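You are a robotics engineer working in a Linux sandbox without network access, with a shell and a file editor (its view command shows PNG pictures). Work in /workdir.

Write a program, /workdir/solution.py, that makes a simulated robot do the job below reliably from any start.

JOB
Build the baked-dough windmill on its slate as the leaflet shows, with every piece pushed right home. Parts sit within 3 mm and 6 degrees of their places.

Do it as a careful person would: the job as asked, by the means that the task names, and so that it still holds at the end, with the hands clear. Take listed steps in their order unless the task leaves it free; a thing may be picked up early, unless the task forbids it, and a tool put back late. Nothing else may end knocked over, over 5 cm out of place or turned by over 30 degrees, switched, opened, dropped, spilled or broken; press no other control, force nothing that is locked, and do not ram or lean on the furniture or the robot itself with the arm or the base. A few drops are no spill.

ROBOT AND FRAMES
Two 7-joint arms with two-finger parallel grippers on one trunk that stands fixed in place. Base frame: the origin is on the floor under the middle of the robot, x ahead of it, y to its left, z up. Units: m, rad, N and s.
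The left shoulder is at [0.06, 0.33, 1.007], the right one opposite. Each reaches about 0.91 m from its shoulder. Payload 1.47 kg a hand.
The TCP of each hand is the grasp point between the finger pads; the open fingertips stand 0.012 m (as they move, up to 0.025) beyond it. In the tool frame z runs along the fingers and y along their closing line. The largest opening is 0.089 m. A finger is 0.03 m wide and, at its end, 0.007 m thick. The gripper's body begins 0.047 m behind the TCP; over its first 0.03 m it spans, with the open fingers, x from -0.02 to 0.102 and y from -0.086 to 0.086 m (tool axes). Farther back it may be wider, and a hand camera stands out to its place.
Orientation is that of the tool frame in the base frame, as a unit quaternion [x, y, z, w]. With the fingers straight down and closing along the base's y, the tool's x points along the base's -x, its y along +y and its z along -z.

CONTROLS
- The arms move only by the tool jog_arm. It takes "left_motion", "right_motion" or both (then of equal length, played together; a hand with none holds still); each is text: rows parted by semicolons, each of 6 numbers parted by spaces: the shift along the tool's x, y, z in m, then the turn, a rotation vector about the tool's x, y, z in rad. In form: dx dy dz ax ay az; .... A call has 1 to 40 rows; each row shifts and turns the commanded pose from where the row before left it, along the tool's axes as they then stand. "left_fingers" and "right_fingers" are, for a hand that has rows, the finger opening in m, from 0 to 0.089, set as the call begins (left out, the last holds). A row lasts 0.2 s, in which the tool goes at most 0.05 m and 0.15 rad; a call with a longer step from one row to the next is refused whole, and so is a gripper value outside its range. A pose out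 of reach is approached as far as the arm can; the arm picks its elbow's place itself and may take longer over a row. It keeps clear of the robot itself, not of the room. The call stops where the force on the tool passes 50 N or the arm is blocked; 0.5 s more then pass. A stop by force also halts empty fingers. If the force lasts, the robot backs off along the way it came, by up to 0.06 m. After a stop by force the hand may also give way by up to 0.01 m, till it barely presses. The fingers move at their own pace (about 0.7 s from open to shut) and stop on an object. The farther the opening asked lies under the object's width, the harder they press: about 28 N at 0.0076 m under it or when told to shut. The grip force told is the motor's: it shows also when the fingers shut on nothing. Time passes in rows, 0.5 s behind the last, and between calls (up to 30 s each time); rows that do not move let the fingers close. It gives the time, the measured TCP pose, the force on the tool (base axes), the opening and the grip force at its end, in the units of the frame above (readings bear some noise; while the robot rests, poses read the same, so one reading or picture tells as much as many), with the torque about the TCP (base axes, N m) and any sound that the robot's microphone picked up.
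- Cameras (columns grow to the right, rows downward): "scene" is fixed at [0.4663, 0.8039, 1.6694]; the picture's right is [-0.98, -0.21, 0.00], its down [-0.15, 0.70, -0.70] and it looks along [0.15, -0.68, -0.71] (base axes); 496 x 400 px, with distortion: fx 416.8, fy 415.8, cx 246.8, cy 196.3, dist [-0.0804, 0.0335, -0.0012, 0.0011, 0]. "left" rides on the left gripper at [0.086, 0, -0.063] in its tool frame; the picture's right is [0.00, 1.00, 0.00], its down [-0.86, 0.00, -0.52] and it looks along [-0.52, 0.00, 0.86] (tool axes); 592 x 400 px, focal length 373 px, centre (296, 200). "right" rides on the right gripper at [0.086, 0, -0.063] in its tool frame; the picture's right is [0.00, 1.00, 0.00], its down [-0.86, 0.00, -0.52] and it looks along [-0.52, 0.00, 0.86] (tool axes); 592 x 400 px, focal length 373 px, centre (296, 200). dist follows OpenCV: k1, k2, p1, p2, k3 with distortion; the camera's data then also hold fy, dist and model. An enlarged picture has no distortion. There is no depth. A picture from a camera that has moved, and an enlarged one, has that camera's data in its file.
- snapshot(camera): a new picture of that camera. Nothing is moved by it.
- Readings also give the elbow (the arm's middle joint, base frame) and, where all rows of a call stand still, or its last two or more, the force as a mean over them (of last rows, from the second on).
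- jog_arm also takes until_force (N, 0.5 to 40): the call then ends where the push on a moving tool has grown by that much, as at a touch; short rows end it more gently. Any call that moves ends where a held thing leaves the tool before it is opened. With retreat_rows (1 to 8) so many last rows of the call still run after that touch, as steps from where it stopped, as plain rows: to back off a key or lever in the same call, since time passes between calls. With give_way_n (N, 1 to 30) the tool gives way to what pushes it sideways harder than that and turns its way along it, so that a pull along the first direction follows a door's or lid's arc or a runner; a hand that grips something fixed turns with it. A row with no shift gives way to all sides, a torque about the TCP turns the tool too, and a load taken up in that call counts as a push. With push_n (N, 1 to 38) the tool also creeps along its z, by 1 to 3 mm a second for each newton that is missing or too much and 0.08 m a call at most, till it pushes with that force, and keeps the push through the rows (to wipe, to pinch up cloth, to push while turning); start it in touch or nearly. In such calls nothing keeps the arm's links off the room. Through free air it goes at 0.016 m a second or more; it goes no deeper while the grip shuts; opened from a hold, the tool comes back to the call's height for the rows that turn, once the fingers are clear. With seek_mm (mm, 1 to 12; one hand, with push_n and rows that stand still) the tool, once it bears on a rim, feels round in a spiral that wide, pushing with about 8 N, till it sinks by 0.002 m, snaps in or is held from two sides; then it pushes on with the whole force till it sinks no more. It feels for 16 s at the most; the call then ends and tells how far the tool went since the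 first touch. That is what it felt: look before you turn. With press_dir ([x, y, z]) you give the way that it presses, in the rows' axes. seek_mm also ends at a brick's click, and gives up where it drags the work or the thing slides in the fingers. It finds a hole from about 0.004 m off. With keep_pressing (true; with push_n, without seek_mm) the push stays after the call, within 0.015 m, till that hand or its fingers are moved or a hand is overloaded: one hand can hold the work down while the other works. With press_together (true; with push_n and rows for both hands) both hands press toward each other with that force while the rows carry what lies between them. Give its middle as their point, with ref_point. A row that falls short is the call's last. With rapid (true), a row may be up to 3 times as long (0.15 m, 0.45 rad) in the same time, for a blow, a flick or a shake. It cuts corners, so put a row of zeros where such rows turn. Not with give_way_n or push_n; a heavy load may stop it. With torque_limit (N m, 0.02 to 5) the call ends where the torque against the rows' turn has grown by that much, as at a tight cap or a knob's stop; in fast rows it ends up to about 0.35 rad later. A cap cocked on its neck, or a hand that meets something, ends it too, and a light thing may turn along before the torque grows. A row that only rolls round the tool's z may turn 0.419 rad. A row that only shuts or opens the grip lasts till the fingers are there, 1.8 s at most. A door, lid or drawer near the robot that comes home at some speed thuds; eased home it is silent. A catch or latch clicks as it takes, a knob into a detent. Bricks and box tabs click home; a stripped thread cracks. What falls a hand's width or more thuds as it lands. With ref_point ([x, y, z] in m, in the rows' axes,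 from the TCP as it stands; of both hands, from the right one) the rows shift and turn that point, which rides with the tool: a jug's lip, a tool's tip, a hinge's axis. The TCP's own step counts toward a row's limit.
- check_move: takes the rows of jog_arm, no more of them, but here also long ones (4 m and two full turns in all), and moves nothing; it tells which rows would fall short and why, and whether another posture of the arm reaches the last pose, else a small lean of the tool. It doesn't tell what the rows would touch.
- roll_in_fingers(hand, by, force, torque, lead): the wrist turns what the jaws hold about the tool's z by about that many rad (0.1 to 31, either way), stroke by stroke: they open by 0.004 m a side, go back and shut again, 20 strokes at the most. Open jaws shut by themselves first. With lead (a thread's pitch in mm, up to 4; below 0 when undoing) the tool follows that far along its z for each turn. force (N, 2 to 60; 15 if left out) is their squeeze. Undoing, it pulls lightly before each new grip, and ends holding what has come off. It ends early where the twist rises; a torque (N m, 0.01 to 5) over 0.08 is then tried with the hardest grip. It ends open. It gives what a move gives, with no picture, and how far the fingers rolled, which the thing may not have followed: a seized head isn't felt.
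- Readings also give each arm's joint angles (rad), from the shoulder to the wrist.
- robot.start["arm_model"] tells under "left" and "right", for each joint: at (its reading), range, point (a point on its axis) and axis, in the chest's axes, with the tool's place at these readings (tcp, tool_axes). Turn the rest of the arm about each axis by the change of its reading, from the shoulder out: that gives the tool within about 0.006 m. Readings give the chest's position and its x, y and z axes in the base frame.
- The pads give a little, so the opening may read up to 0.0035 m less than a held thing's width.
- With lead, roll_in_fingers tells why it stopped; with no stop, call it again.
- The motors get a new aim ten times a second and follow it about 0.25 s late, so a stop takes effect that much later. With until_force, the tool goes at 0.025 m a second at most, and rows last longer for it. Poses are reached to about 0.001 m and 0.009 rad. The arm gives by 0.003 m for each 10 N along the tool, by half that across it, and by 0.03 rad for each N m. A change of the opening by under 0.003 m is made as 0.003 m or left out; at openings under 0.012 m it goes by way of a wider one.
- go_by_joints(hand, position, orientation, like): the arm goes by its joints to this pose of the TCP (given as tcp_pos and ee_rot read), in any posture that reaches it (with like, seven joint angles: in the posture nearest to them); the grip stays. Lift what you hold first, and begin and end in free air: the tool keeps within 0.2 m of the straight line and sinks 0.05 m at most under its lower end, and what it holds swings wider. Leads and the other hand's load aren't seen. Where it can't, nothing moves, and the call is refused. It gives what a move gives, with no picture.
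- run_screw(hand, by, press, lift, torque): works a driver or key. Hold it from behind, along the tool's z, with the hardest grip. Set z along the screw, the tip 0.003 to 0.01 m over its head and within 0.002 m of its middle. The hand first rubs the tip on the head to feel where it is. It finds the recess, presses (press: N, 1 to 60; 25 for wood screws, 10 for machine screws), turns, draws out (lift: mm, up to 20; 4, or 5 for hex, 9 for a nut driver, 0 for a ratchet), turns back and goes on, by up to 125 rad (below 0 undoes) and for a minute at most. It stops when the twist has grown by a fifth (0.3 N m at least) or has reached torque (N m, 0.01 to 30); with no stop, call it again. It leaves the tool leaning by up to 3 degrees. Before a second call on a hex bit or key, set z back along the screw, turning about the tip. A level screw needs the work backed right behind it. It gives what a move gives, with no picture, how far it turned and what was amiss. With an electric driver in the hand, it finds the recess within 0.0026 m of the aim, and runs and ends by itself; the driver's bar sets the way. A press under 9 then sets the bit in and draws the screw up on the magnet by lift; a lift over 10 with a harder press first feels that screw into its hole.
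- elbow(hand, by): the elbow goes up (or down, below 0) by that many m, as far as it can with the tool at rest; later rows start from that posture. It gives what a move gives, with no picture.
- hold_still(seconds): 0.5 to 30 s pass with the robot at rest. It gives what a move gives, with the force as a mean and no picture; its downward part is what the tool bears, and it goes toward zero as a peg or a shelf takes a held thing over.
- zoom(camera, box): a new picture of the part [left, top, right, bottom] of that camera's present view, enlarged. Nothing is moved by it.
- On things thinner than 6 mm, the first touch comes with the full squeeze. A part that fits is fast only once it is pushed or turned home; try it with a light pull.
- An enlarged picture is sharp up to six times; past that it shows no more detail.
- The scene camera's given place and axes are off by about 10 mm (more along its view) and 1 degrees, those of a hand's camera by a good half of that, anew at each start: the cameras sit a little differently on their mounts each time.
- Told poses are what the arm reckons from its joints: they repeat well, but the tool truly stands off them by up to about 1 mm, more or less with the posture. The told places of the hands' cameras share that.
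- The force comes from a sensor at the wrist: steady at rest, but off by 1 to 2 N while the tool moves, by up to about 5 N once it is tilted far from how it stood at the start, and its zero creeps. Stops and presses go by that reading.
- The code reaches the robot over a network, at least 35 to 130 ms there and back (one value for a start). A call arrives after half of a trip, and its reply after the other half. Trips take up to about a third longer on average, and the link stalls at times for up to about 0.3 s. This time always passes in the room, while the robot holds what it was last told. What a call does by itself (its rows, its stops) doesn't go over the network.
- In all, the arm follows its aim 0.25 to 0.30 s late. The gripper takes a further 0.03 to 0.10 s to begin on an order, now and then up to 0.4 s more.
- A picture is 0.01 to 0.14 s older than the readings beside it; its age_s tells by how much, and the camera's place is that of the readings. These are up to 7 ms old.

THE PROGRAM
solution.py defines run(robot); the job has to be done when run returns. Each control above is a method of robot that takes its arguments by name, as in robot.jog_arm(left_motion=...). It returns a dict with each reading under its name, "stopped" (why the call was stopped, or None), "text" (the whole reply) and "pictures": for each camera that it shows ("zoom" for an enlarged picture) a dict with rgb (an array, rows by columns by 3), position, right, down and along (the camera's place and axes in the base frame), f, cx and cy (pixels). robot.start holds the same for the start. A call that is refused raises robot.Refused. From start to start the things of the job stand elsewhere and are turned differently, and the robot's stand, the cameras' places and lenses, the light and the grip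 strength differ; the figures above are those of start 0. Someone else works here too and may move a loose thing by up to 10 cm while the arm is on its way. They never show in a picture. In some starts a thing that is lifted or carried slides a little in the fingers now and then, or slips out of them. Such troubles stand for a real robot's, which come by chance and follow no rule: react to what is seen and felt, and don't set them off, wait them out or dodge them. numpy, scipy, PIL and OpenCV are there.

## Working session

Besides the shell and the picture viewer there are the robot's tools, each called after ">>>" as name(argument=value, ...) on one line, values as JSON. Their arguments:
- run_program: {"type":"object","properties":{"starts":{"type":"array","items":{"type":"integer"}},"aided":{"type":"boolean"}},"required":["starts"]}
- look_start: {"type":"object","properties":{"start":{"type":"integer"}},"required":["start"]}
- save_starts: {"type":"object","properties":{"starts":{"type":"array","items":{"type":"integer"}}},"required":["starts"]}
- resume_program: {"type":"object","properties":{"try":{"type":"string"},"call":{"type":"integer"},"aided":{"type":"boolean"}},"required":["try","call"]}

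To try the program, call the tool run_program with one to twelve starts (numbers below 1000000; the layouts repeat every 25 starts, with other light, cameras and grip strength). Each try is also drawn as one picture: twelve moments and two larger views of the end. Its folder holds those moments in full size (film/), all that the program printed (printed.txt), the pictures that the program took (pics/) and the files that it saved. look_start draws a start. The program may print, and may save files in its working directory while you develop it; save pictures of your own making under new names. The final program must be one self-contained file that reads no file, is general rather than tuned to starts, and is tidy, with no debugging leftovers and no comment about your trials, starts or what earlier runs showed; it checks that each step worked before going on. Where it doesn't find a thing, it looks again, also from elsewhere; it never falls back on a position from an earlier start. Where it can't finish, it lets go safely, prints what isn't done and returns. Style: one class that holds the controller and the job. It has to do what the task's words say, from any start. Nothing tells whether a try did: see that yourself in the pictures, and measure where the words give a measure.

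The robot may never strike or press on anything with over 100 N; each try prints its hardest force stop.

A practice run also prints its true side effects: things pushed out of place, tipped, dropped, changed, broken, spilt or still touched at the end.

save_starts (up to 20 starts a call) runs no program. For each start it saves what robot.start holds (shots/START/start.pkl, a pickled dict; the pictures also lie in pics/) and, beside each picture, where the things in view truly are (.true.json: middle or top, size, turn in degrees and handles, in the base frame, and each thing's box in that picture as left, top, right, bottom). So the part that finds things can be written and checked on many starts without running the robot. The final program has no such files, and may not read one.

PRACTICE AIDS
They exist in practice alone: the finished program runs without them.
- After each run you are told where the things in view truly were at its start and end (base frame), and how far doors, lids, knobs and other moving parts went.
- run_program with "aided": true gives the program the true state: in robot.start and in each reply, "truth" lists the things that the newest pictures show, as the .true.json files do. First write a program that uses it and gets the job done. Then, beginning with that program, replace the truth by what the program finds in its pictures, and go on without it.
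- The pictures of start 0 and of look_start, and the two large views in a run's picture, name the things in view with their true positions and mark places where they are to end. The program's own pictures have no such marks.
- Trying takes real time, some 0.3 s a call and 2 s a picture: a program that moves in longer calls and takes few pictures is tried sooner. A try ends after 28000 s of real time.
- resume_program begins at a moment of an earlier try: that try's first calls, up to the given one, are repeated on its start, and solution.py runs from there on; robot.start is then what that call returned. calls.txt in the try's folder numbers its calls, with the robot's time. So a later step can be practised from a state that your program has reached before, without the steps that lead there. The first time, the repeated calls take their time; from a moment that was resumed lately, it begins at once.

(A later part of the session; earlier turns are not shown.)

```bash
cd /workdir && for a in "210 doorstep.is.not" "217 axle.is.not" "210 deck.could" "217 sack.could" "200 wall.could"; do set -- $a; echo "== $a"; grep -vE "reg[0-9]|!! (pick|insert)" runs/029_start$1/log.txt | grep -m1 -B7 -A7 -E "$2" | cut -c1-150 | grep -vE "hunt .* 0\.[0-2]"; done
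```

```text
== 210 doorstep.is.not
 186   486s     free  [453.2 270.5 770.4] F [-0.1, 1.3, 0.0] M [-0.19, -0.01, -0.02]
 189   490s   picked None o 0.0343 F 7.4 [0.3s]
 192   499s    STOP  [503.8 168.7 782.6] F [-0.1, 1.0, 0.2] M [-0.15, -0.01, -0.01]
 192   499s    let go doorstep [-0.1, 1.0, 0.2] by force [508.9 159.6 761.7]
 194   503s   route doorstep right final 5.62 w 36 z src [-0.25, 0.43, -0.87] dst [0.87, 0.0, -0.5] [0.0s]
 197   516s     spot doorstep 0.7 moved [0.4 0.3]  [0.0s]
 199   521s     free  [522.2 136.9 779.3] F [0.4, 0.7, 2.4] M [-0.1, 0.02, 0.04]
 202   526s    !! close_on the doorstep is not between the fingers
 202   526s   let go None [0.6, 0.4, 4.2] None None
 204   530s   seek doorstep
 218   582s    hunt doorstep 0.7 [583.1 191.5 763.5]  [0.6s]
 225   608s    hunt doorstep 0.39 [584.6 189.1 762.1]  [0.3s]
== 217 axle.is.not
  59   151s    free  [580.   62.3 782.5] F [0.2, -0.4, -0.5] M [0.07, 0.03, -0.01]
  62   156s  picked None o 0.0284 F 5.4 [0.1s]
  65   165s   STOP  [650.5 389.3 772.9] F [0.4, -0.3, 0.0] M [0.05, 0.03, -0.01]
  65   165s   let go flour sack [0.4, -0.3, 0.0] by force [649.9 389.3 763.6]
  67   169s  aside axle right 0.4 [ 589.1 -550.2  748.8] [0.3s]
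  70   180s    spot axle 0.75 moved [0.4 0.1]  [0.0s]
  72   185s    free  [ 534.4 -137.6  783.3] F [0.2, 0.2, 0.2] M [-0.03, 0.02, 0.01]
  75   189s   !! close_on the axle is not between the fingers
  75   189s  let go None [-0.1, 0.1, 0.3] None None
  77   192s  seek axle
  90   234s   hunt axle 0.73 [561.6 -84.6 761.4]  [0.3s]
== 210 deck.could
 361   975s   seek gallery deck
 369  1003s   route gallery deck right final 1.76 w 36 z src [0.39, -0.35, -0.85] dst [0.5, 0.0, -0.87] [0.0s]
 372  1017s     spot gallery deck 0.33 moved [1.5 3.1]  [0.0s]
 374  1022s     STOP  [ 639.3 -150.2  804.9] F [-1.5, 0.8, 0.6] M [-0.08, -0.16, 0.01]
 374  1022s    !! close_on the gallery deck could not be reached by the fingers
 374  1022s   let go None [-1.5, 0.8, 0.6] by force None
 376  1026s   seek gallery deck
 382  1044s    hunt gallery deck 0.66 [ 641.6 -152.2  766.2]  [0.4s]
 382  1044s    hunt gallery deck 0.58 [ 641.5 -152.2  765.4]  [0.2s]
 382  1044s    hunt gallery deck 0.43 [ 642.4 -152.9  765.5]  [0.5s]
 382  1044s   route gallery deck left final 1.73 w 36 z src [0.5, -0.01, -0.87] dst [0.0, -0.5, -0.87] [0.1s]
 386  1061s     spot gallery deck 0.74 moved [1.5 0.3]  [0.0s]
== 217 sack.could
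 316   886s   seek flour sack
 323   910s   route flour sack right final 1.32 w 30 z src [-0.0, 0.18, -0.98] dst [-0.0, -0.0, -1.0] [1.5s]
 325   916s     spot flour sack 0.14 moved [0. 0.]  [0.0s]
 327   921s     STOP  [659.3   4.4 815.7] F [0.4, -0.3, 0.5] M [0.04, 0.02, -0.04]
 327   921s    !! close_on the flour sack could not be reached by the fingers
 327   921s   let go None [0.4, -0.3, 0.5] by force None
 329   925s   seek flour sack
 337   954s    hunt flour sack 0.3 [662.6   9.  796. ]  [0.3s]
 337   954s    hunt flour sack 0.74 [654.    8.6 789. ]  [0.2s]
 337   954s    hunt flour sack 0.74 [653.9   8.6 789.2]  [0.5s]
 337   954s   route flour sack left REST 2.82 w 30 z src [0.86, 0.02, -0.51] dst [0.13, 0.48, -0.87] [2.6s]
 339   964s     spot flour sack 0.77 moved [0.8 0.8]  [0.0s]
== 200 wall.could
  86   261s   seek two-window wall
  93   285s    hunt two-window wall 0.53 [632.1 408.3 743.2]  [0.1s]
  93   285s    hunt two-window wall 0.35 [631.8 408.6 747.1]  [0.4s]
  93   285s   route two-window wall left SLOT 4.92 w 80 z src [-0.0, -0.51, -0.86] dst [0.87, -0.0, -0.5] [0.4s]
  95   290s     spot two-window wall 0.64 moved [0.9 0.3]  [0.0s]
  97   295s     STOP  [633.2 420.9 765.6] F [-0.1, 0.2, 1.0] M [-0.04, -0.12, 0.01]
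  97   295s    !! close_on the two-window wall could not be reached by the fingers
  97   295s   let go None [-0.1, 0.2, 1.0] by force None
  99   298s   seek two-window wall
 115   363s    hunt two-window wall 0.57 [713.7 414.  743.7]  [0.4s]
```

```bash
cd /workdir && cp -r src src_030 && ./build.sh dev "dict(cut=0)" && wc -l solution.py && python -m py_compile solution.py && cat build.sh && ls
```

```text
2220 solution.py
#!/bin/sh
# build.sh: dev/sol.py only; build.sh go: plain solution.py; build.sh dev "{cfg}" [state.pkl ...]: solution.py with hooks
cd /workdir && cat src/[a-h]_*.py > dev/sol.py
[ "$1" = go ] && cp dev/sol.py solution.py
if [ "$1" = dev ]; then
  cp dev/sol.py solution.py; echo "CFG=${2:-dict()}" >> solution.py
  shift; shift
  python -c "import base64,zlib,sys; print('CFG[\"states\"]=%r'%[base64.b64encode(zlib.compress(open(f,'rb').read())).decode() for f in sys.argv[1:]])" "$@" >> solution.py
  cat dev/hooks.py >> solution.py
fi
python -m py_compile solution.py dev/sol.py
__pycache__
build.sh
dev
pics
runs
shots
solution.py
src
src_022
src_023
src_024
src_025
src_026
src_029
src_030
start0
summ.py
```

```bash
cd /workdir && diff -r src_029 src | head -400
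```

```text
diff -r src_029/g_main.py src/g_main.py
13a14
> SURE = 0.42
25c26,27
< SLID = np.array([5 * MM, 0.3 * MM, 5 * MM, 0.01, 0.15, 0.02])
---
> SLID = np.array([7 * MM, 0.5 * MM, 5 * MM, 0.02, 0.15, 0.05])
> TWISTED = np.array([1.5 * MM, 0.5 * MM, 1.5 * MM, 0.025, 0.04, 0.04])
46c48
<         self.built, self.reserved = [self.base], np.zeros((0, 2))
---
>         self.built, self.reserved, self.jolted = [self.base], np.zeros((0, 2)), False
50c52
<         return SimpleNamespace(name=name, kind=kind, form=kind and kind.form, frame=None, mark=0, studied=False, hand=None, grasp=None, width=None, seat=None)
---
>         return SimpleNamespace(name=name, kind=kind, form=kind and kind.form, frame=None, mark=0, studied=False, doubts=0, hand=None, grasp=None, width=None, seat=None)
444,445c446,447
<         Gives how the mill seems moved to the first hand, the things' poses, marks for the mill and for each thing, and
<         the fitted numbers, from which a later fit may go on.
---
>         Gives how the mill seems moved to the first hand, the things' poses, marks for the mill and for each thing, the
>         pictures with the other hand's place put right, and the fitted numbers, from which a later fit may go on.
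494c496,498
<         return SimpleNamespace(moved=moved, frames=frames, marks=[agreement(*pair)[0] for pair in zip(seen, shown)], numbers=numbers, start=things[0].frame)
---
>         righted = [SimpleNamespace(**dict(vars(view), told=eye @ inv(camera(view)) @ view.told)) for view, eye in zip(views, cameras(numbers))]
>         return SimpleNamespace(moved=moved, frames=frames, marks=[agreement(*pair)[0] for pair in zip(seen, shown)],
>                                views=righted, numbers=numbers, start=things[0].frame)
497c501
<         """Sets the other hand to see a held piece and a place, about along the closing line; gives the hands that see them."""
---
>         """Sets the other hand to see a held piece and a place, about along the closing line and across a sail; gives the hands that see them."""
503c507,508
<         return [hand, OTHER[hand]] if self.aim(OTHER[hand], points, 0.33, costs, but=[thing]) else [hand]
---
>         choices = [0.6 * costs + 2.5 * (SPHERE @ thing.frame[:3, 0]) ** 2, costs] if thing.name.endswith('sail') else [costs]
>         return [hand, OTHER[hand]] if any(self.aim(OTHER[hand], points, 0.33, choice, but=[thing]) for choice in choices) else [hand]
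714,719c719,733
<     def slides(self, views, thing):
<         """The likeliest poses of a piece that may have slid between the fingers."""
<         pivot = self.tool(thing.hand) @ pose(Z * 0.012)
<         moves = RANDOM.normal(size=(3000, 6)) * SLID
<         fits = search(views, thing.kind, pivot @ pose(moves[:, :3], moves[:, 3:]) @ inv(pivot) @ thing.frame, [MM] * 3 + [0.02] * 3, self.screens(thing))
<         return [frame for _, frame in fits[:2] if np.any(np.greater(offset(thing.kind, frame, thing.frame), (2 * MM, 3 * DEG)))]
---
>     def slides(self, fit, thing):
>         """The likeliest poses of a piece that may have slid or twisted between the fingers, by the pictures of a fit."""
>         kind, pivot, others = thing.kind, self.tool(thing.hand) @ pose(Z * 0.012), self.screens(thing)
> 
>         def varied(frame, count, spread):
>             moves = RANDOM.normal(size=(count, 6)) * spread
>             return pivot @ pose(moves[:, :3], moves[:, 3:]) @ inv(pivot) @ frame
> 
>         guesses = [frame for _, frame in search(fit.views, kind, varied(thing.frame, 10000, SLID), [2 * MM] * 3 + [0.05] * 3, others)]
>         guesses, fits = [*guesses, *varied(thing.frame, 16, TWISTED)], []
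>         for share in (1, 0.6, 0.3):
>             fits += [refine(fit.views, kind.form, guess, [2 * MM] * 3 + [0.04] * 3, (12 * share + 2, 6 * share + 2, 3, 2), others) for guess in guesses]
>             fits.sort(key=lambda found: -found[1])
>             guesses = [guess for frame, *_ in fits[:2] for guess in varied(frame, 6, share * TWISTED)]
>         return [frame for frame, *_ in fits[:2]]
736c750,751
<             for thing.frame in self.slides(views, thing) if not engaged and max(fit.marks[1] for fit in fits) < CLEAR else ():
---
>             best = max(fits, key=lambda fit: sum(fit.marks))
>             for thing.frame in self.slides(best, thing) if not engaged and best.marks[1] < CLEAR else ():
755c770,773
<         """Brings a held piece just before its seat, a little shifted and turned aside; gives the last fit."""
---
>         """Brings a held piece just before its seat, a little shifted and turned aside; gives the last fit.
> 
>         A level push that misses would shift the tower, so it takes a sure fit; a little less so each time that the piece is taken anew.
>         """
757,758c775,777
<         for _ in range(4):
<             fit = self.sight(eyes, thing, goal, seat, fit)
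---
>         needed = SURE - 0.03 * thing.doubts if level else FOUND
>         for _ in range(5):
>             fit = self.sight(eyes, thing, goal, seat, fit if fit and fit.marks[1] > needed else None)
763,765c782,784
<             error = self.short_of(thing, fit)
<             self.glide(thing.hand, shifted(fit.home, fit.axes[:, 2] * (seat.depth + 6 * MM)), 6 * MM)
<             if length(error[:2]) < (0.8 if level else 1.5) * MM and length(error[3:]) < 0.02:
---
>             error, sure = self.short_of(thing, fit), fit.marks[1] > needed
>             self.glide(thing.hand, shifted(fit.home, fit.axes[:, 2] * (seat.depth + (6 * MM if sure else 12 * MM))), 6 * MM)
>             if sure and length(error[:2]) < (0.8 if level else 1.5) * MM and length(error[3:]) < 0.02:
766a786,788
>         if not sure:
>             thing.doubts += 1
>             raise RuntimeError(f'the {thing.name} does not show well enough in the hand')
784c806
<         heights = [seat.depth - 4.5 * MM, *np.linspace(seat.depth - 7.5 * MM, 3 * MM, int(seat.depth / 0.01) + 1)]
---
>         heights = [seat.depth - 4.5 * MM, *np.linspace(seat.depth - 7.5 * MM, 3 * MM, round(seat.depth / 0.005))]
789,796c811,817
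<             doubt = stage < 2 or push > 0.5
<             if doubt or height == heights[-1]:
<                 latest = self.sight(eyes, thing, goal, seat, seen, engaged=True)
<                 seen = latest or seen
<                 yielded = (fit.home - seen.home)[:3, 3] @ axis
<                 if doubt and (not latest or push + (yielded - allowed) / (3.5 * MM) > 1):
<                     return False
<                 allowed = yielded if stage else 0
---
>             latest = self.sight(eyes, thing, goal, seat, seen, engaged=True)
>             seen = latest or seen
>             yielded = (fit.home - seen.home)[:3, 3] @ axis
>             shifts = not latest or latest.marks[0] < fit.marks[0] - 0.22 or push + (yielded - allowed) / (3.5 * MM) > 1 or yielded > 5 * MM
>             if shifts and (height > heights[-1] or push > 0.5):
>                 return False
>             allowed = yielded if stage else 0
819c840
<             if level and (first.home - fit.home)[:3, 3] @ fit.axes[:, 2] > 4 * MM:
---
>             if level and ((first.home - fit.home)[:3, 3] @ fit.axes[:, 2] > 3.5 * MM or fit.marks[0] < first.marks[0] - 0.15):
820a842
>             self.jolted = level
854a877,889
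>     def fit_tower(self, views, about, tower):
>         """Fits the pieces of the tower where they were or, if that does not serve, from starts farther and farther back."""
>         known, fits = [thing.frame for thing in tower], []
>         for frames in [known] + [[shifted(self.due(thing), back * MM * self.base.frame[:3, 1]) for thing in tower] for back in range(0, 14, 2)]:
>             for thing, frame in zip(tower, frames):
>                 thing.frame = frame
>             fits.append(self.register(views, about, tower, [LOOSE] * len(tower), 8))
>             if fits[-1].marks[1] > 0.78 and min(fits[-1].marks[:6]) > CLEAR:
>                 break
>         for thing, frame in zip(tower, known):
>             thing.frame = frame
>         return max(fits, key=lambda fit: 4 * fit.marks[0] + sum(fit.marks))
> 
860c895
<         fit = len(views) == 2 and self.register(views, target, tower, [LOOSE] * len(tower), 8)
---
>         fit = len(views) == 2 and self.fit_tower(views, target, tower)
866,867c901,905
<             self.note(thing, frame if mark > FOUND else thing.seat.parent.frame @ thing.seat.place)
<             offsets.append(apply(frame if mark > FOUND else thing.frame, thing.form.middle) - apply(self.due(thing), thing.form.middle))
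---
>             seat = thing.seat.parent.frame @ thing.seat.place
>             if mark < FOUND or ('storey' in thing.name and offset(thing.kind, frame, seat)[0] > 3 * MM):
>                 frame = seat
>             self.note(thing, frame)
>             offsets.append(apply(frame, thing.form.middle) - apply(self.due(thing), thing.form.middle))
916a955,956
>                 if self.jolted:
>                     self.set_upright()
996a1037,1042
>     def set_upright(self):
>         self.jolted = False
>         for roof in [t for t in self.built if t.name == 'roof']:
>             with suppress(RuntimeError):
>                 self.persist('setting the tower upright', self.plumb, roof, tries=4)
> 
1004,1006c1050
<         for roof in [t for t in self.built if t.name == 'roof']:
<             with suppress(RuntimeError):
<                 self.persist('setting the tower upright', self.plumb, roof, tries=4)
---
>         self.set_upright()
```

>>> run_program(starts=[227,231,234,236,237,238,239,240,241,243])

```text
start 227: the program ran to its end; ended at 1626 s after 721 calls; force stops 0; side effects: none; picture: runs/030_start227/film.png
truly, at the start (base frame, m): windmill base middle [0.61, 0.02, 0.763], turned -90.0 degrees; door wall middle [0.422, 0.365, 0.787], turned -90.0 degrees; two-window wall middle [0.474, 0.365, 0.787], turned -90.0 degrees; one-window wall middle [0.526, 0.365, 0.787], turned -90.0 degrees; picket fence middle [0.474, 0.255, 0.778], turned -90.0 degrees; little flour sack middle [0.399, 0.155, 0.773], turned 44.0 degrees; one-window wall middle [0.578, 0.365, 0.787], turned -90.0 degrees; picket fence middle [0.526, 0.255, 0.778], turned -90.0 degrees; little flour sack middle [0.475, 0.077, 0.773], turned -135.0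 degrees; doorstep middle [0.355, 0.197, 0.75], turned 111.0 degrees; wheat sheaf middle [0.578, 0.228, 0.792], turned -90.0 degrees; gallery deck middle [0.55, -0.2, 0.765], turned -90.0 degrees; large tower storey middle [0.57, -0.335, 0.772], turned -90.0 degrees; medium tower storey middle [0.413, -0.336, 0.772], turned -23.0 degrees; small tower storey middle [0.425, -0.252, 0.772], turned -90.0 degrees; dark windmill roof middle [0.419, -0.148, 0.776], turned -132.0 degrees
truly, at the end (base frame, m): windmill base middle [0.61, 0.02, 0.763], turned -90.0 degrees; door wall middle [0.599, 0.02, 0.795], turned 90.0 degrees; two-window wall middle [0.671, 0.02, 0.795], turned 90.0 degrees; one-window wall middle [0.635, -0.016, 0.795], turned 180.0 degrees; picket fence middle [0.54, -0.052, 0.786], turned -90.0 degrees; little flour sack middle [0.609, -0.069, 0.785], turned 32.0 degrees; one-window wall middle [0.635, 0.056, 0.795], turned -180.0 degrees; picket fence middle [0.54, 0.092, 0.786], turned -90.0 degrees; little flour sack middle [0.668, -0.07, 0.785], turned -119.0 degrees; doorstep middle [0.583, 0.02, 0.776], turned -90.0 degrees; wheat sheaf middle [0.641, 0.111, 0.8], turned -89.0 degrees; gallery deck middle [0.635, 0.021, 0.831], turned -90.0 degrees; large tower storey middle [0.635, 0.021, 0.854], turned -90.0 degrees; medium tower storey middle [0.635, 0.02, 0.884], turned -90.0 degrees; small tower storey middle [0.636, 0.02, 0.914], turned -180.0 degrees; dark windmill roof middle [0.661, 0.02, 0.948], turned -89.0 degrees
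Trying again: the tower does not show well.

start 231: the program ran to its end; ended at 1583 s after 701 calls; force stops 0; side effects: none; picture: runs/030_start231/film.png
truly, at the start (base frame, m): windmill base middle [0.66, 0.02, 0.763], turned -90.0 degrees; door wall middle [0.472, 0.365, 0.787], turned -90.0 degrees; two-window wall middle [0.524, 0.365, 0.787], turned -90.0 degrees; one-window wall middle [0.576, 0.365, 0.787], turned -90.0 degrees; picket fence middle [0.524, 0.255, 0.778], turned -90.0 degrees; little flour sack middle [0.44, 0.086, 0.773], turned -76.0 degrees; one-window wall middle [0.628, 0.365, 0.787], turned -90.0 degrees; picket fence middle [0.576, 0.255, 0.778], turned -90.0 degrees; little flour sack middle [0.521, 0.078, 0.773], turned -49.0 degrees; doorstep middle [0.418, 0.202, 0.75], turned -92.0 degrees; wheat sheaf middle [0.635, 0.188, 0.788], turned -33.0 degrees; gallery deck middle [0.606, -0.217, 0.765], turned -5.0 degrees; large tower storey middle [0.62, -0.335, 0.772], turned -90.0 degrees; medium tower storey middle [0.445, -0.338, 0.772], turned 61.0 degrees; small tower storey middle [0.475, -0.252, 0.772], turned -90.0 degrees; dark windmill roof middle [0.475, -0.139, 0.776], turned 0.0 degrees
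truly, at the end (base frame, m): windmill base middle [0.66, 0.02, 0.763], turned -90.0 degrees; door wall middle [0.649, 0.02, 0.795], turned 90.0 degrees; two-window wall middle [0.722, 0.02, 0.795], turned -90.0 degrees; one-window wall middle [0.685, -0.016, 0.795], turned 179.0 degrees; picket fence middle [0.59, -0.051, 0.786], turned -90.0 degrees; little flour sack middle [0.658, -0.069, 0.785], turned -84.0 degrees; picket fence middle [0.59, 0.092, 0.786], turned -90.0 degrees; little flour sack middle [0.719, -0.07, 0.785], turned -22.0 degrees; doorstep middle [0.633, 0.021, 0.776], turned -90.0 degrees; wheat sheaf middle [0.69, 0.11, 0.8], turned -40.0 degrees; gallery deck middle [0.685, 0.02, 0.831], turned -90.0 degrees; large tower storey middle [0.685, 0.02, 0.854], turned 180.0 degrees; medium tower storey middle [0.685, 0.02, 0.884], turned 180.0 degrees; small tower storey middle [0.685, 0.02, 0.914], turned -1.0 degrees; dark windmill roof middle [0.71, 0.019, 0.948], turned -91.0 degrees; finial middle [0.684, 0.02, 0.976], turned -59.0 degrees

start 234: the program ran to its end; ended at 1689 s after 773 calls; force stops 0; side effects: none; picture: runs/030_start234/film.png
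truly, at the start (base frame, m): windmill base middle [0.61, 0.07, 0.763], turned -90.0 degrees; door wall middle [0.422, 0.415, 0.787], turned -90.0 degrees; two-window wall middle [0.474, 0.415, 0.787], turned -90.0 degrees; one-window wall middle [0.526, 0.415, 0.787], turned -90.0 degrees; picket fence middle [0.474, 0.305, 0.778], turned -90.0 degrees; little flour sack middle [0.398, 0.185, 0.773], turned 16.0 degrees; one-window wall middle [0.578, 0.415, 0.787], turned -90.0 degrees; picket fence middle [0.526, 0.305, 0.778], turned -90.0 degrees; little flour sack middle [0.455, 0.139, 0.773], turned -58.0 degrees; doorstep middle [0.365, 0.237, 0.755], turned -136.0 degrees; wheat sheaf middle [0.578, 0.278, 0.792], turned -90.0 degrees; gallery deck middle [0.55, -0.15, 0.765], turned -90.0 degrees; large tower storey middle [0.558, -0.302, 0.772], turned 148.0 degrees; medium tower storey middle [0.395, -0.275, 0.772], turned 178.0 degrees; small tower storey middle [0.4, -0.19, 0.772], turned 175.0 degrees; dark windmill roof middle [0.425, -0.089, 0.776], turned 0.0 degrees
truly, at the end (base frame, m): windmill base middle [0.61, 0.07, 0.763], turned -90.0 degrees; door wall middle [0.599, 0.07, 0.795], turned 89.0 degrees; two-window wall middle [0.671, 0.07, 0.795], turned 90.0 degrees; one-window wall middle [0.636, 0.034, 0.795], turned 180.0 degrees; picket fence middle [0.54, -0.002, 0.786], turned -90.0 degrees; little flour sack middle [0.609, -0.02, 0.785], turned 9.0 degrees; one-window wall middle [0.636, 0.106, 0.795], turned 180.0 degrees; picket fence middle [0.54, 0.142, 0.786], turned -91.0 degrees; little flour sack middle [0.669, -0.02, 0.785], turned -52.0 degrees; doorstep middle [0.583, 0.07, 0.776], turned -91.0 degrees; wheat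 sheaf middle [0.64, 0.16, 0.8], turned -98.0 degrees; gallery deck middle [0.635, 0.07, 0.831], turned -90.0 degrees; large tower storey middle [0.635, 0.07, 0.854], turned 90.0 degrees; medium tower storey middle [0.636, 0.07, 0.884], turned 90.0 degrees; small tower storey middle [0.636, 0.071, 0.914], turned -90.0 degrees; dark windmill roof middle [0.662, 0.071, 0.948], turned -90.0 degrees
Trying again: the axle is not between the fingers.

start 236: the program ran to its end; ended at 1802 s after 763 calls; force stops 0; side effects: none; picture: runs/030_start236/film.png
truly, at the start (base frame, m): windmill base middle [0.66, 0.07, 0.763], turned -90.0 degrees; door wall middle [0.472, 0.415, 0.787], turned -90.0 degrees; two-window wall middle [0.524, 0.415, 0.787], turned -90.0 degrees; one-window wall middle [0.576, 0.415, 0.787], turned -90.0 degrees; picket fence middle [0.524, 0.305, 0.778], turned -90.0 degrees; little flour sack middle [0.452, 0.187, 0.773], turned -139.0 degrees; one-window wall middle [0.628, 0.415, 0.787], turned -90.0 degrees; picket fence middle [0.576, 0.305, 0.778], turned -90.0 degrees; little flour sack middle [0.475, 0.136, 0.773], turned -90.0 degrees; doorstep middle [0.417, 0.447, 0.75], turned -86.0 degrees; wheat sheaf middle [0.591, 0.235, 0.788], turned 77.0 degrees; gallery deck middle [0.6, -0.15, 0.765], turned -90.0 degrees; large tower storey middle [0.587, -0.276, 0.772], turned 178.0 degrees; medium tower storey middle [0.505, -0.295, 0.772], turned -90.0 degrees; small tower storey middle [0.475, -0.202, 0.772], turned -90.0 degrees; dark windmill roof middle [0.475, -0.089, 0.776], turned 0.0 degrees
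truly, at the end (base frame, m): windmill base middle [0.66, 0.07, 0.763], turned -90.0 degrees; door wall middle [0.649, 0.07, 0.795], turned 90.0 degrees; two-window wall middle [0.721, 0.071, 0.795], turned -90.0 degrees; one-window wall middle [0.685, 0.034, 0.795], turned -178.0 degrees; picket fence middle [0.59, -0.002, 0.786], turned -90.0 degrees; little flour sack middle [0.659, -0.02, 0.785], turned -151.0 degrees; picket fence middle [0.59, 0.142, 0.786], turned -90.0 degrees; little flour sack middle [0.719, -0.02, 0.785], turned -145.0 degrees; doorstep middle [0.633, 0.071, 0.783], turned -90.0 degrees; wheat sheaf middle [0.69, 0.16, 0.8], turned 65.0 degrees; gallery deck middle [0.685, 0.07, 0.831], turned -90.0 degrees; large tower storey middle [0.685, 0.07, 0.854], turned 90.0 degrees; medium tower storey middle [0.685, 0.07, 0.884], turned 0.0 degrees; small tower storey middle [0.684, 0.071, 0.914], turned 0.0 degrees; dark windmill roof middle [0.711, 0.07, 0.948], turned -90.0 degrees; finial middle [0.685, 0.071, 0.976], turned -163.0 degrees
Trying again: the roof slipped out.
Trying again: the roof slipped out.

start 237: the program ran to its end; ended at 1804 s after 790 calls; force stops 0; side effects: none; picture: runs/030_start237/film.png
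truly, at the start (base frame, m): windmill base middle [0.76, -0.03, 0.763], turned -90.0 degrees; door wall middle [0.572, 0.315, 0.787], turned -90.0 degrees; two-window wall middle [0.624, 0.315, 0.787], turned -90.0 degrees; one-window wall middle [0.676, 0.315, 0.787], turned -90.0 degrees; picket fence middle [0.624, 0.205, 0.778], turned -90.0 degrees; little flour sack middle [0.561, 0.076, 0.773], turned -63.0 degrees; one-window wall middle [0.728, 0.315, 0.787], turned -90.0 degrees; picket fence middle [0.676, 0.205, 0.778], turned -90.0 degrees; little flour sack middle [0.611, -0.021, 0.773], turned 157.0 degrees; doorstep middle [0.531, 0.229, 0.763], turned -101.0 degrees; wheat sheaf middle [0.728, 0.178, 0.792], turned -90.0 degrees; gallery deck middle [0.7, -0.25, 0.765], turned -90.0 degrees; large tower storey middle [0.69, -0.414, 0.772], turned 26.0 degrees; medium tower storey middle [0.55, -0.408, 0.772], turned 59.0 degrees; small tower storey middle [0.575, -0.302, 0.772], turned -90.0 degrees; dark windmill roof middle [0.557, -0.191, 0.776], turned 105.0 degrees
truly, at the end (base frame, m): windmill base middle [0.76, -0.03, 0.763], turned -90.0 degrees; door wall middle [0.749, -0.03, 0.795], turned 90.0 degrees; two-window wall middle [0.822, -0.029, 0.795], turned 90.0 degrees; one-window wall middle [0.786, -0.066, 0.795], turned 0.0 degrees; picket fence middle [0.69, -0.102, 0.786], turned -90.0 degrees; little flour sack middle [0.759, -0.119, 0.785], turned -80.0 degrees; one-window wall middle [0.786, 0.006, 0.795], turned 0.0 degrees; picket fence middle [0.691, 0.042, 0.786], turned -90.0 degrees; little flour sack middle [0.819, -0.119, 0.785], turned -88.0 degrees; doorstep middle [0.733, -0.03, 0.776], turned -90.0 degrees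; wheat sheaf middle [0.79, 0.06, 0.8], turned 159.0 degrees; gallery deck middle [0.784, -0.03, 0.831], turned -180.0 degrees; large tower storey middle [0.785, -0.03, 0.854], turned 90.0 degrees; medium tower storey middle [0.785, -0.03, 0.884], turned 0.0 degrees; small tower storey middle [0.785, -0.029, 0.914], turned 0.0 degrees; dark windmill roof middle [0.811, -0.029, 0.948], turned -90.0 degrees
Trying again: the medium storey is not between the fingers.
Trying again: the medium storey could not be reached by the fingers.
Trying again: the light sail slipped out.

start 238: the program ran to its end; ended at 1789 s after 796 calls; force stops 0; side effects: none; picture: runs/030_start238/film.png
truly, at the start (base frame, m): windmill base middle [0.66, -0.03, 0.763], turned -90.0 degrees; door wall middle [0.472, 0.315, 0.787], turned -90.0 degrees; two-window wall middle [0.524, 0.315, 0.787], turned -90.0 degrees; one-window wall middle [0.576, 0.315, 0.787], turned -90.0 degrees; picket fence middle [0.524, 0.205, 0.778], turned -90.0 degrees; little flour sack middle [0.442, 0.103, 0.773], turned -149.0 degrees; one-window wall middle [0.628, 0.315, 0.787], turned -90.0 degrees; picket fence middle [0.576, 0.205, 0.778], turned -90.0 degrees; little flour sack middle [0.534, 0.008, 0.773], turned -162.0 degrees; doorstep middle [0.467, 0.389, 0.763], turned 126.0 degrees; wheat sheaf middle [0.63, 0.139, 0.788], turned 92.0 degrees; gallery deck middle [0.6, -0.25, 0.765], turned -90.0 degrees; large tower storey middle [0.636, -0.39, 0.772], turned 168.0 degrees; medium tower storey middle [0.538, -0.402, 0.772], turned -96.0 degrees; small tower storey middle [0.475, -0.302, 0.772], turned -90.0 degrees; dark windmill roof middle [0.475, -0.189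, 0.776], turned 0.0 degrees
truly, at the end (base frame, m): windmill base middle [0.66, -0.03, 0.763], turned -90.0 degrees; door wall middle [0.649, -0.03, 0.795], turned 90.0 degrees; two-window wall middle [0.722, -0.029, 0.795], turned 90.0 degrees; one-window wall middle [0.686, -0.066, 0.795], turned 0.0 degrees; picket fence middle [0.591, -0.102, 0.786], turned -90.0 degrees; little flour sack middle [0.659, -0.12, 0.785], turned -153.0 degrees; picket fence middle [0.591, 0.042, 0.786], turned -90.0 degrees; little flour sack middle [0.719, -0.119, 0.785], turned -125.0 degrees; doorstep middle [0.633, -0.03, 0.776], turned -91.0 degrees; wheat sheaf middle [0.691, 0.06, 0.8], turned 83.0 degrees; gallery deck middle [0.685, -0.03, 0.831], turned 180.0 degrees; large tower storey middle [0.685, -0.029, 0.854], turned 90.0 degrees; medium tower storey middle [0.685, -0.03, 0.884], turned -180.0 degrees; small tower storey middle [0.685, -0.03, 0.914], turned 0.0 degrees; dark windmill roof middle [0.712, -0.029, 0.948], turned -89.0 degrees; finial middle [0.686, -0.03, 0.976], turned -56.0 degrees
Trying again: the medium storey is not between the fingers.

start 239: the program ran to its end; ended at 1863 s after 795 calls; force stops 0; side effects: none; picture: runs/030_start239/film.png
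truly, at the start (base frame, m): windmill base middle [0.76, 0.02, 0.763], turned -90.0 degrees; door wall middle [0.572, 0.365, 0.787], turned -90.0 degrees; two-window wall middle [0.624, 0.365, 0.787], turned -90.0 degrees; one-window wall middle [0.676, 0.365, 0.787], turned -90.0 degrees; picket fence middle [0.624, 0.255, 0.778], turned -90.0 degrees; little flour sack middle [0.575, 0.148, 0.773], turned -90.0 degrees; one-window wall middle [0.728, 0.365, 0.787], turned -90.0 degrees; picket fence middle [0.676, 0.255, 0.778], turned -90.0 degrees; little flour sack middle [0.552, 0.083, 0.773], turned 111.0 degrees; doorstep middle [0.501, 0.133, 0.75], turned 91.0 degrees; wheat sheaf middle [0.695, 0.185, 0.788], turned -173.0 degrees; gallery deck middle [0.7, -0.2, 0.765], turned -90.0 degrees; large tower storey middle [0.72, -0.335, 0.772], turned -90.0 degrees; medium tower storey middle [0.576, -0.345, 0.772], turned -132.0 degrees; small tower storey middle [0.575, -0.252, 0.772], turned -90.0 degrees; dark windmill roof middle [0.575, -0.139, 0.776], turned 0.0 degrees
truly, at the end (base frame, m): windmill base middle [0.76, 0.02, 0.763], turned -90.0 degrees; door wall middle [0.749, 0.021, 0.795], turned -90.0 degrees; two-window wall middle [0.822, 0.02, 0.795], turned 90.0 degrees; one-window wall middle [0.785, -0.016, 0.795], turned -180.0 degrees; picket fence middle [0.691, -0.052, 0.786], turned 89.0 degrees; little flour sack middle [0.759, -0.07, 0.785], turned -86.0 degrees; picket fence middle [0.691, 0.092, 0.786], turned -90.0 degrees; little flour sack middle [0.819, -0.069, 0.785], turned 18.0 degrees; doorstep middle [0.733, 0.02, 0.776], turned -90.0 degrees; wheat sheaf middle [0.79, 0.111, 0.8], turned -173.0 degrees; gallery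 deck middle [0.786, 0.021, 0.831], turned 180.0 degrees; large tower storey middle [0.786, 0.021, 0.854], turned 180.0 degrees; medium tower storey middle [0.786, 0.021, 0.884], turned 180.0 degrees; small tower storey middle [0.785, 0.021, 0.914], turned 180.0 degrees; dark windmill roof middle [0.811, 0.02, 0.948], turned -90.0 degrees; finial middle [0.785, 0.02, 0.976], turned -34.0 degrees
Trying again: the picket fence slipped out.
Trying again: the gallery deck slipped out.

start 240: the program ran to its end; ended at 1856 s after 765 calls; force stops 0; side effects: none; picture: runs/030_start240/film.png
truly, at the start (base frame, m): windmill base middle [0.66, -0.08, 0.763], turned -90.0 degrees; door wall middle [0.472, 0.265, 0.787], turned -90.0 degrees; two-window wall middle [0.524, 0.265, 0.787], turned -90.0 degrees; one-window wall middle [0.576, 0.265, 0.787], turned -90.0 degrees; picket fence middle [0.524, 0.155, 0.778], turned -90.0 degrees; little flour sack middle [0.509, 0.06, 0.773], turned 30.0 degrees; one-window wall middle [0.628, 0.265, 0.787], turned -90.0 degrees; picket fence middle [0.576, 0.155, 0.778], turned -90.0 degrees; little flour sack middle [0.45, 0.016, 0.773], turned 134.0 degrees; doorstep middle [0.443, 0.379, 0.749], turned -169.0 degrees; wheat sheaf middle [0.628, 0.128, 0.792], turned -90.0 degrees; gallery deck middle [0.6, -0.3, 0.765], turned -90.0 degrees; large tower storey middle [0.62, -0.435, 0.772], turned -90.0 degrees; medium tower storey middle [0.513, -0.454, 0.772], turned -91.0 degrees; small tower storey middle [0.475, -0.352, 0.772], turned -90.0 degrees; dark windmill roof middle [0.455, -0.246, 0.776], turned 114.0 degrees
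truly, at the end (base frame, m): windmill base middle [0.66, -0.08, 0.763], turned -90.0 degrees; door wall middle [0.649, -0.08, 0.795], turned 90.0 degrees; two-window wall middle [0.722, -0.08, 0.795], turned -90.0 degrees; one-window wall middle [0.685, -0.116, 0.795], turned 0.0 degrees; picket fence middle [0.59, -0.152, 0.786], turned -90.0 degrees; little flour sack middle [0.719, -0.17, 0.785], turned -121.0 degrees; picket fence middle [0.591, -0.007, 0.786], turned -90.0 degrees; little flour sack middle [0.659, -0.169, 0.785], turned 55.0 degrees; doorstep middle [0.633, -0.08, 0.776], turned -90.0 degrees; wheat sheaf middle [0.69, 0.011, 0.8], turned -99.0 degrees; gallery deck middle [0.685, -0.079, 0.831], turned -90.0 degrees; large tower storey middle [0.685, -0.079, 0.854], turned -90.0 degrees; medium tower storey middle [0.685, -0.079, 0.884], turned -180.0 degrees; small tower storey middle [0.685, -0.08, 0.914], turned 180.0 degrees; dark windmill roof middle [0.711, -0.08, 0.948], turned -91.0 degrees; finial middle [0.685, -0.079, 0.976], turned -138.0 degrees
Trying again: the flour sack could not be reached by the fingers.

start 241: the program ran to its end; ended at 1598 s after 717 calls; force stops 0; side effects: none; picture: runs/030_start241/film.png
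truly, at the start (base frame, m): windmill base middle [0.66, -0.03, 0.763], turned -90.0 degrees; door wall middle [0.472, 0.315, 0.787], turned -90.0 degrees; two-window wall middle [0.524, 0.315, 0.787], turned -90.0 degrees; one-window wall middle [0.576, 0.315, 0.787], turned -90.0 degrees; picket fence middle [0.524, 0.205, 0.778], turned -90.0 degrees; little flour sack middle [0.521, 0.036, 0.773], turned -58.0 degrees; one-window wall middle [0.628, 0.315, 0.787], turned -90.0 degrees; picket fence middle [0.576, 0.205, 0.778], turned -90.0 degrees; little flour sack middle [0.436, -0.042, 0.773], turned -72.0 degrees; doorstep middle [0.418, 0.261, 0.75], turned -88.0 degrees; wheat sheaf middle [0.628, 0.178, 0.792], turned -90.0 degrees; gallery deck middle [0.6, -0.25, 0.765], turned -90.0 degrees; large tower storey middle [0.566, -0.392, 0.772], turned -66.0 degrees; medium tower storey middle [0.44, -0.409, 0.772], turned -79.0 degrees; small tower storey middle [0.475, -0.302, 0.772], turned -90.0 degrees; dark windmill roof middle [0.475, -0.189, 0.776], turned 0.0 degrees
truly, at the end (base frame, m): windmill base middle [0.66, -0.03, 0.763], turned -90.0 degrees; door wall middle [0.649, -0.03, 0.795], turned 90.0 degrees; two-window wall middle [0.722, -0.03, 0.795], turned 90.0 degrees; one-window wall middle [0.685, -0.066, 0.795], turned -180.0 degrees; picket fence middle [0.59, -0.102, 0.786], turned -90.0 degrees; little flour sack middle [0.719, -0.119, 0.785], turned -40.0 degrees; one-window wall middle [0.686, 0.007, 0.795], turned 0.0 degrees; picket fence middle [0.59, 0.042, 0.786], turned -90.0 degrees; little flour sack middle [0.659, -0.119, 0.785], turned -64.0 degrees; doorstep middle [0.633, -0.03, 0.776], turned -90.0 degrees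; wheat sheaf middle [0.69, 0.06, 0.8], turned -148.0 degrees; gallery deck middle [0.686, -0.029, 0.831], turned 180.0 degrees; large tower storey middle [0.686, -0.029, 0.854], turned -180.0 degrees; medium tower storey middle [0.686, -0.03, 0.884], turned -179.0 degrees; small tower storey middle [0.685, -0.03, 0.914], turned 1.0 degrees; dark windmill roof middle [0.712, -0.03, 0.948], turned -89.0 degrees

start 243: the program ran to its end; ended at 1840 s after 791 calls; force stops 0; side effects: none; picture: runs/030_start243/film.png
truly, at the start (base frame, m): windmill base middle [0.71, 0.07, 0.763], turned -90.0 degrees; door wall middle [0.522, 0.415, 0.787], turned -90.0 degrees; two-window wall middle [0.574, 0.415, 0.787], turned -90.0 degrees; one-window wall middle [0.626, 0.415, 0.787], turned -90.0 degrees; picket fence middle [0.574, 0.305, 0.778], turned -90.0 degrees; little flour sack middle [0.515, 0.092, 0.773], turned -124.0 degrees; one-window wall middle [0.678, 0.415, 0.787], turned -90.0 degrees; picket fence middle [0.626, 0.305, 0.778], turned -90.0 degrees; little flour sack middle [0.575, 0.174, 0.773], turned 137.0 degrees; doorstep middle [0.52, 0.528, 0.751], turned 178.0 degrees; wheat sheaf middle [0.678, 0.278, 0.792], turned -90.0 degrees; gallery deck middle [0.65, -0.15, 0.765], turned -90.0 degrees; large tower storey middle [0.644, -0.283, 0.772], turned 102.0 degrees; medium tower storey middle [0.487, -0.307, 0.772], turned 63.0 degrees; small tower storey middle [0.494, -0.184, 0.772], turned 1.0 degrees; dark windmill roof middle [0.525, -0.089, 0.776], turned 0.0 degrees
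truly, at the end (base frame, m): windmill base middle [0.71, 0.07, 0.763], turned -90.0 degrees; door wall middle [0.699, 0.07, 0.795], turned -90.0 degrees; two-window wall middle [0.771, 0.071, 0.795], turned -90.0 degrees; one-window wall middle [0.735, 0.034, 0.795], turned -180.0 degrees; picket fence middle [0.641, -0.002, 0.786], turned -90.0 degrees; little flour sack middle [0.708, -0.02, 0.785], turned -158.0 degrees; one-window wall middle [0.735, 0.106, 0.795], turned 180.0 degrees; picket fence middle [0.64, 0.142, 0.786], turned -90.0 degrees; little flour sack middle [0.768, -0.021, 0.785], turned -138.0 degrees; doorstep middle [0.683, 0.071, 0.776], turned -90.0 degrees; wheat sheaf middle [0.74, 0.161, 0.8], turned -108.0 degrees; gallery deck middle [0.735, 0.071, 0.831], turned -90.0 degrees; large tower storey middle [0.735, 0.071, 0.854], turned 0.0 degrees; medium tower storey middle [0.735, 0.07, 0.884], turned -90.0 degrees; small tower storey middle [0.735, 0.07, 0.914], turned 90.0 degrees; dark windmill roof middle [0.762, 0.07, 0.948], turned -90.0 degrees
Trying again: the doorstep or its seat does not look as it should.
Trying again: the doorstep slipped out.
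```

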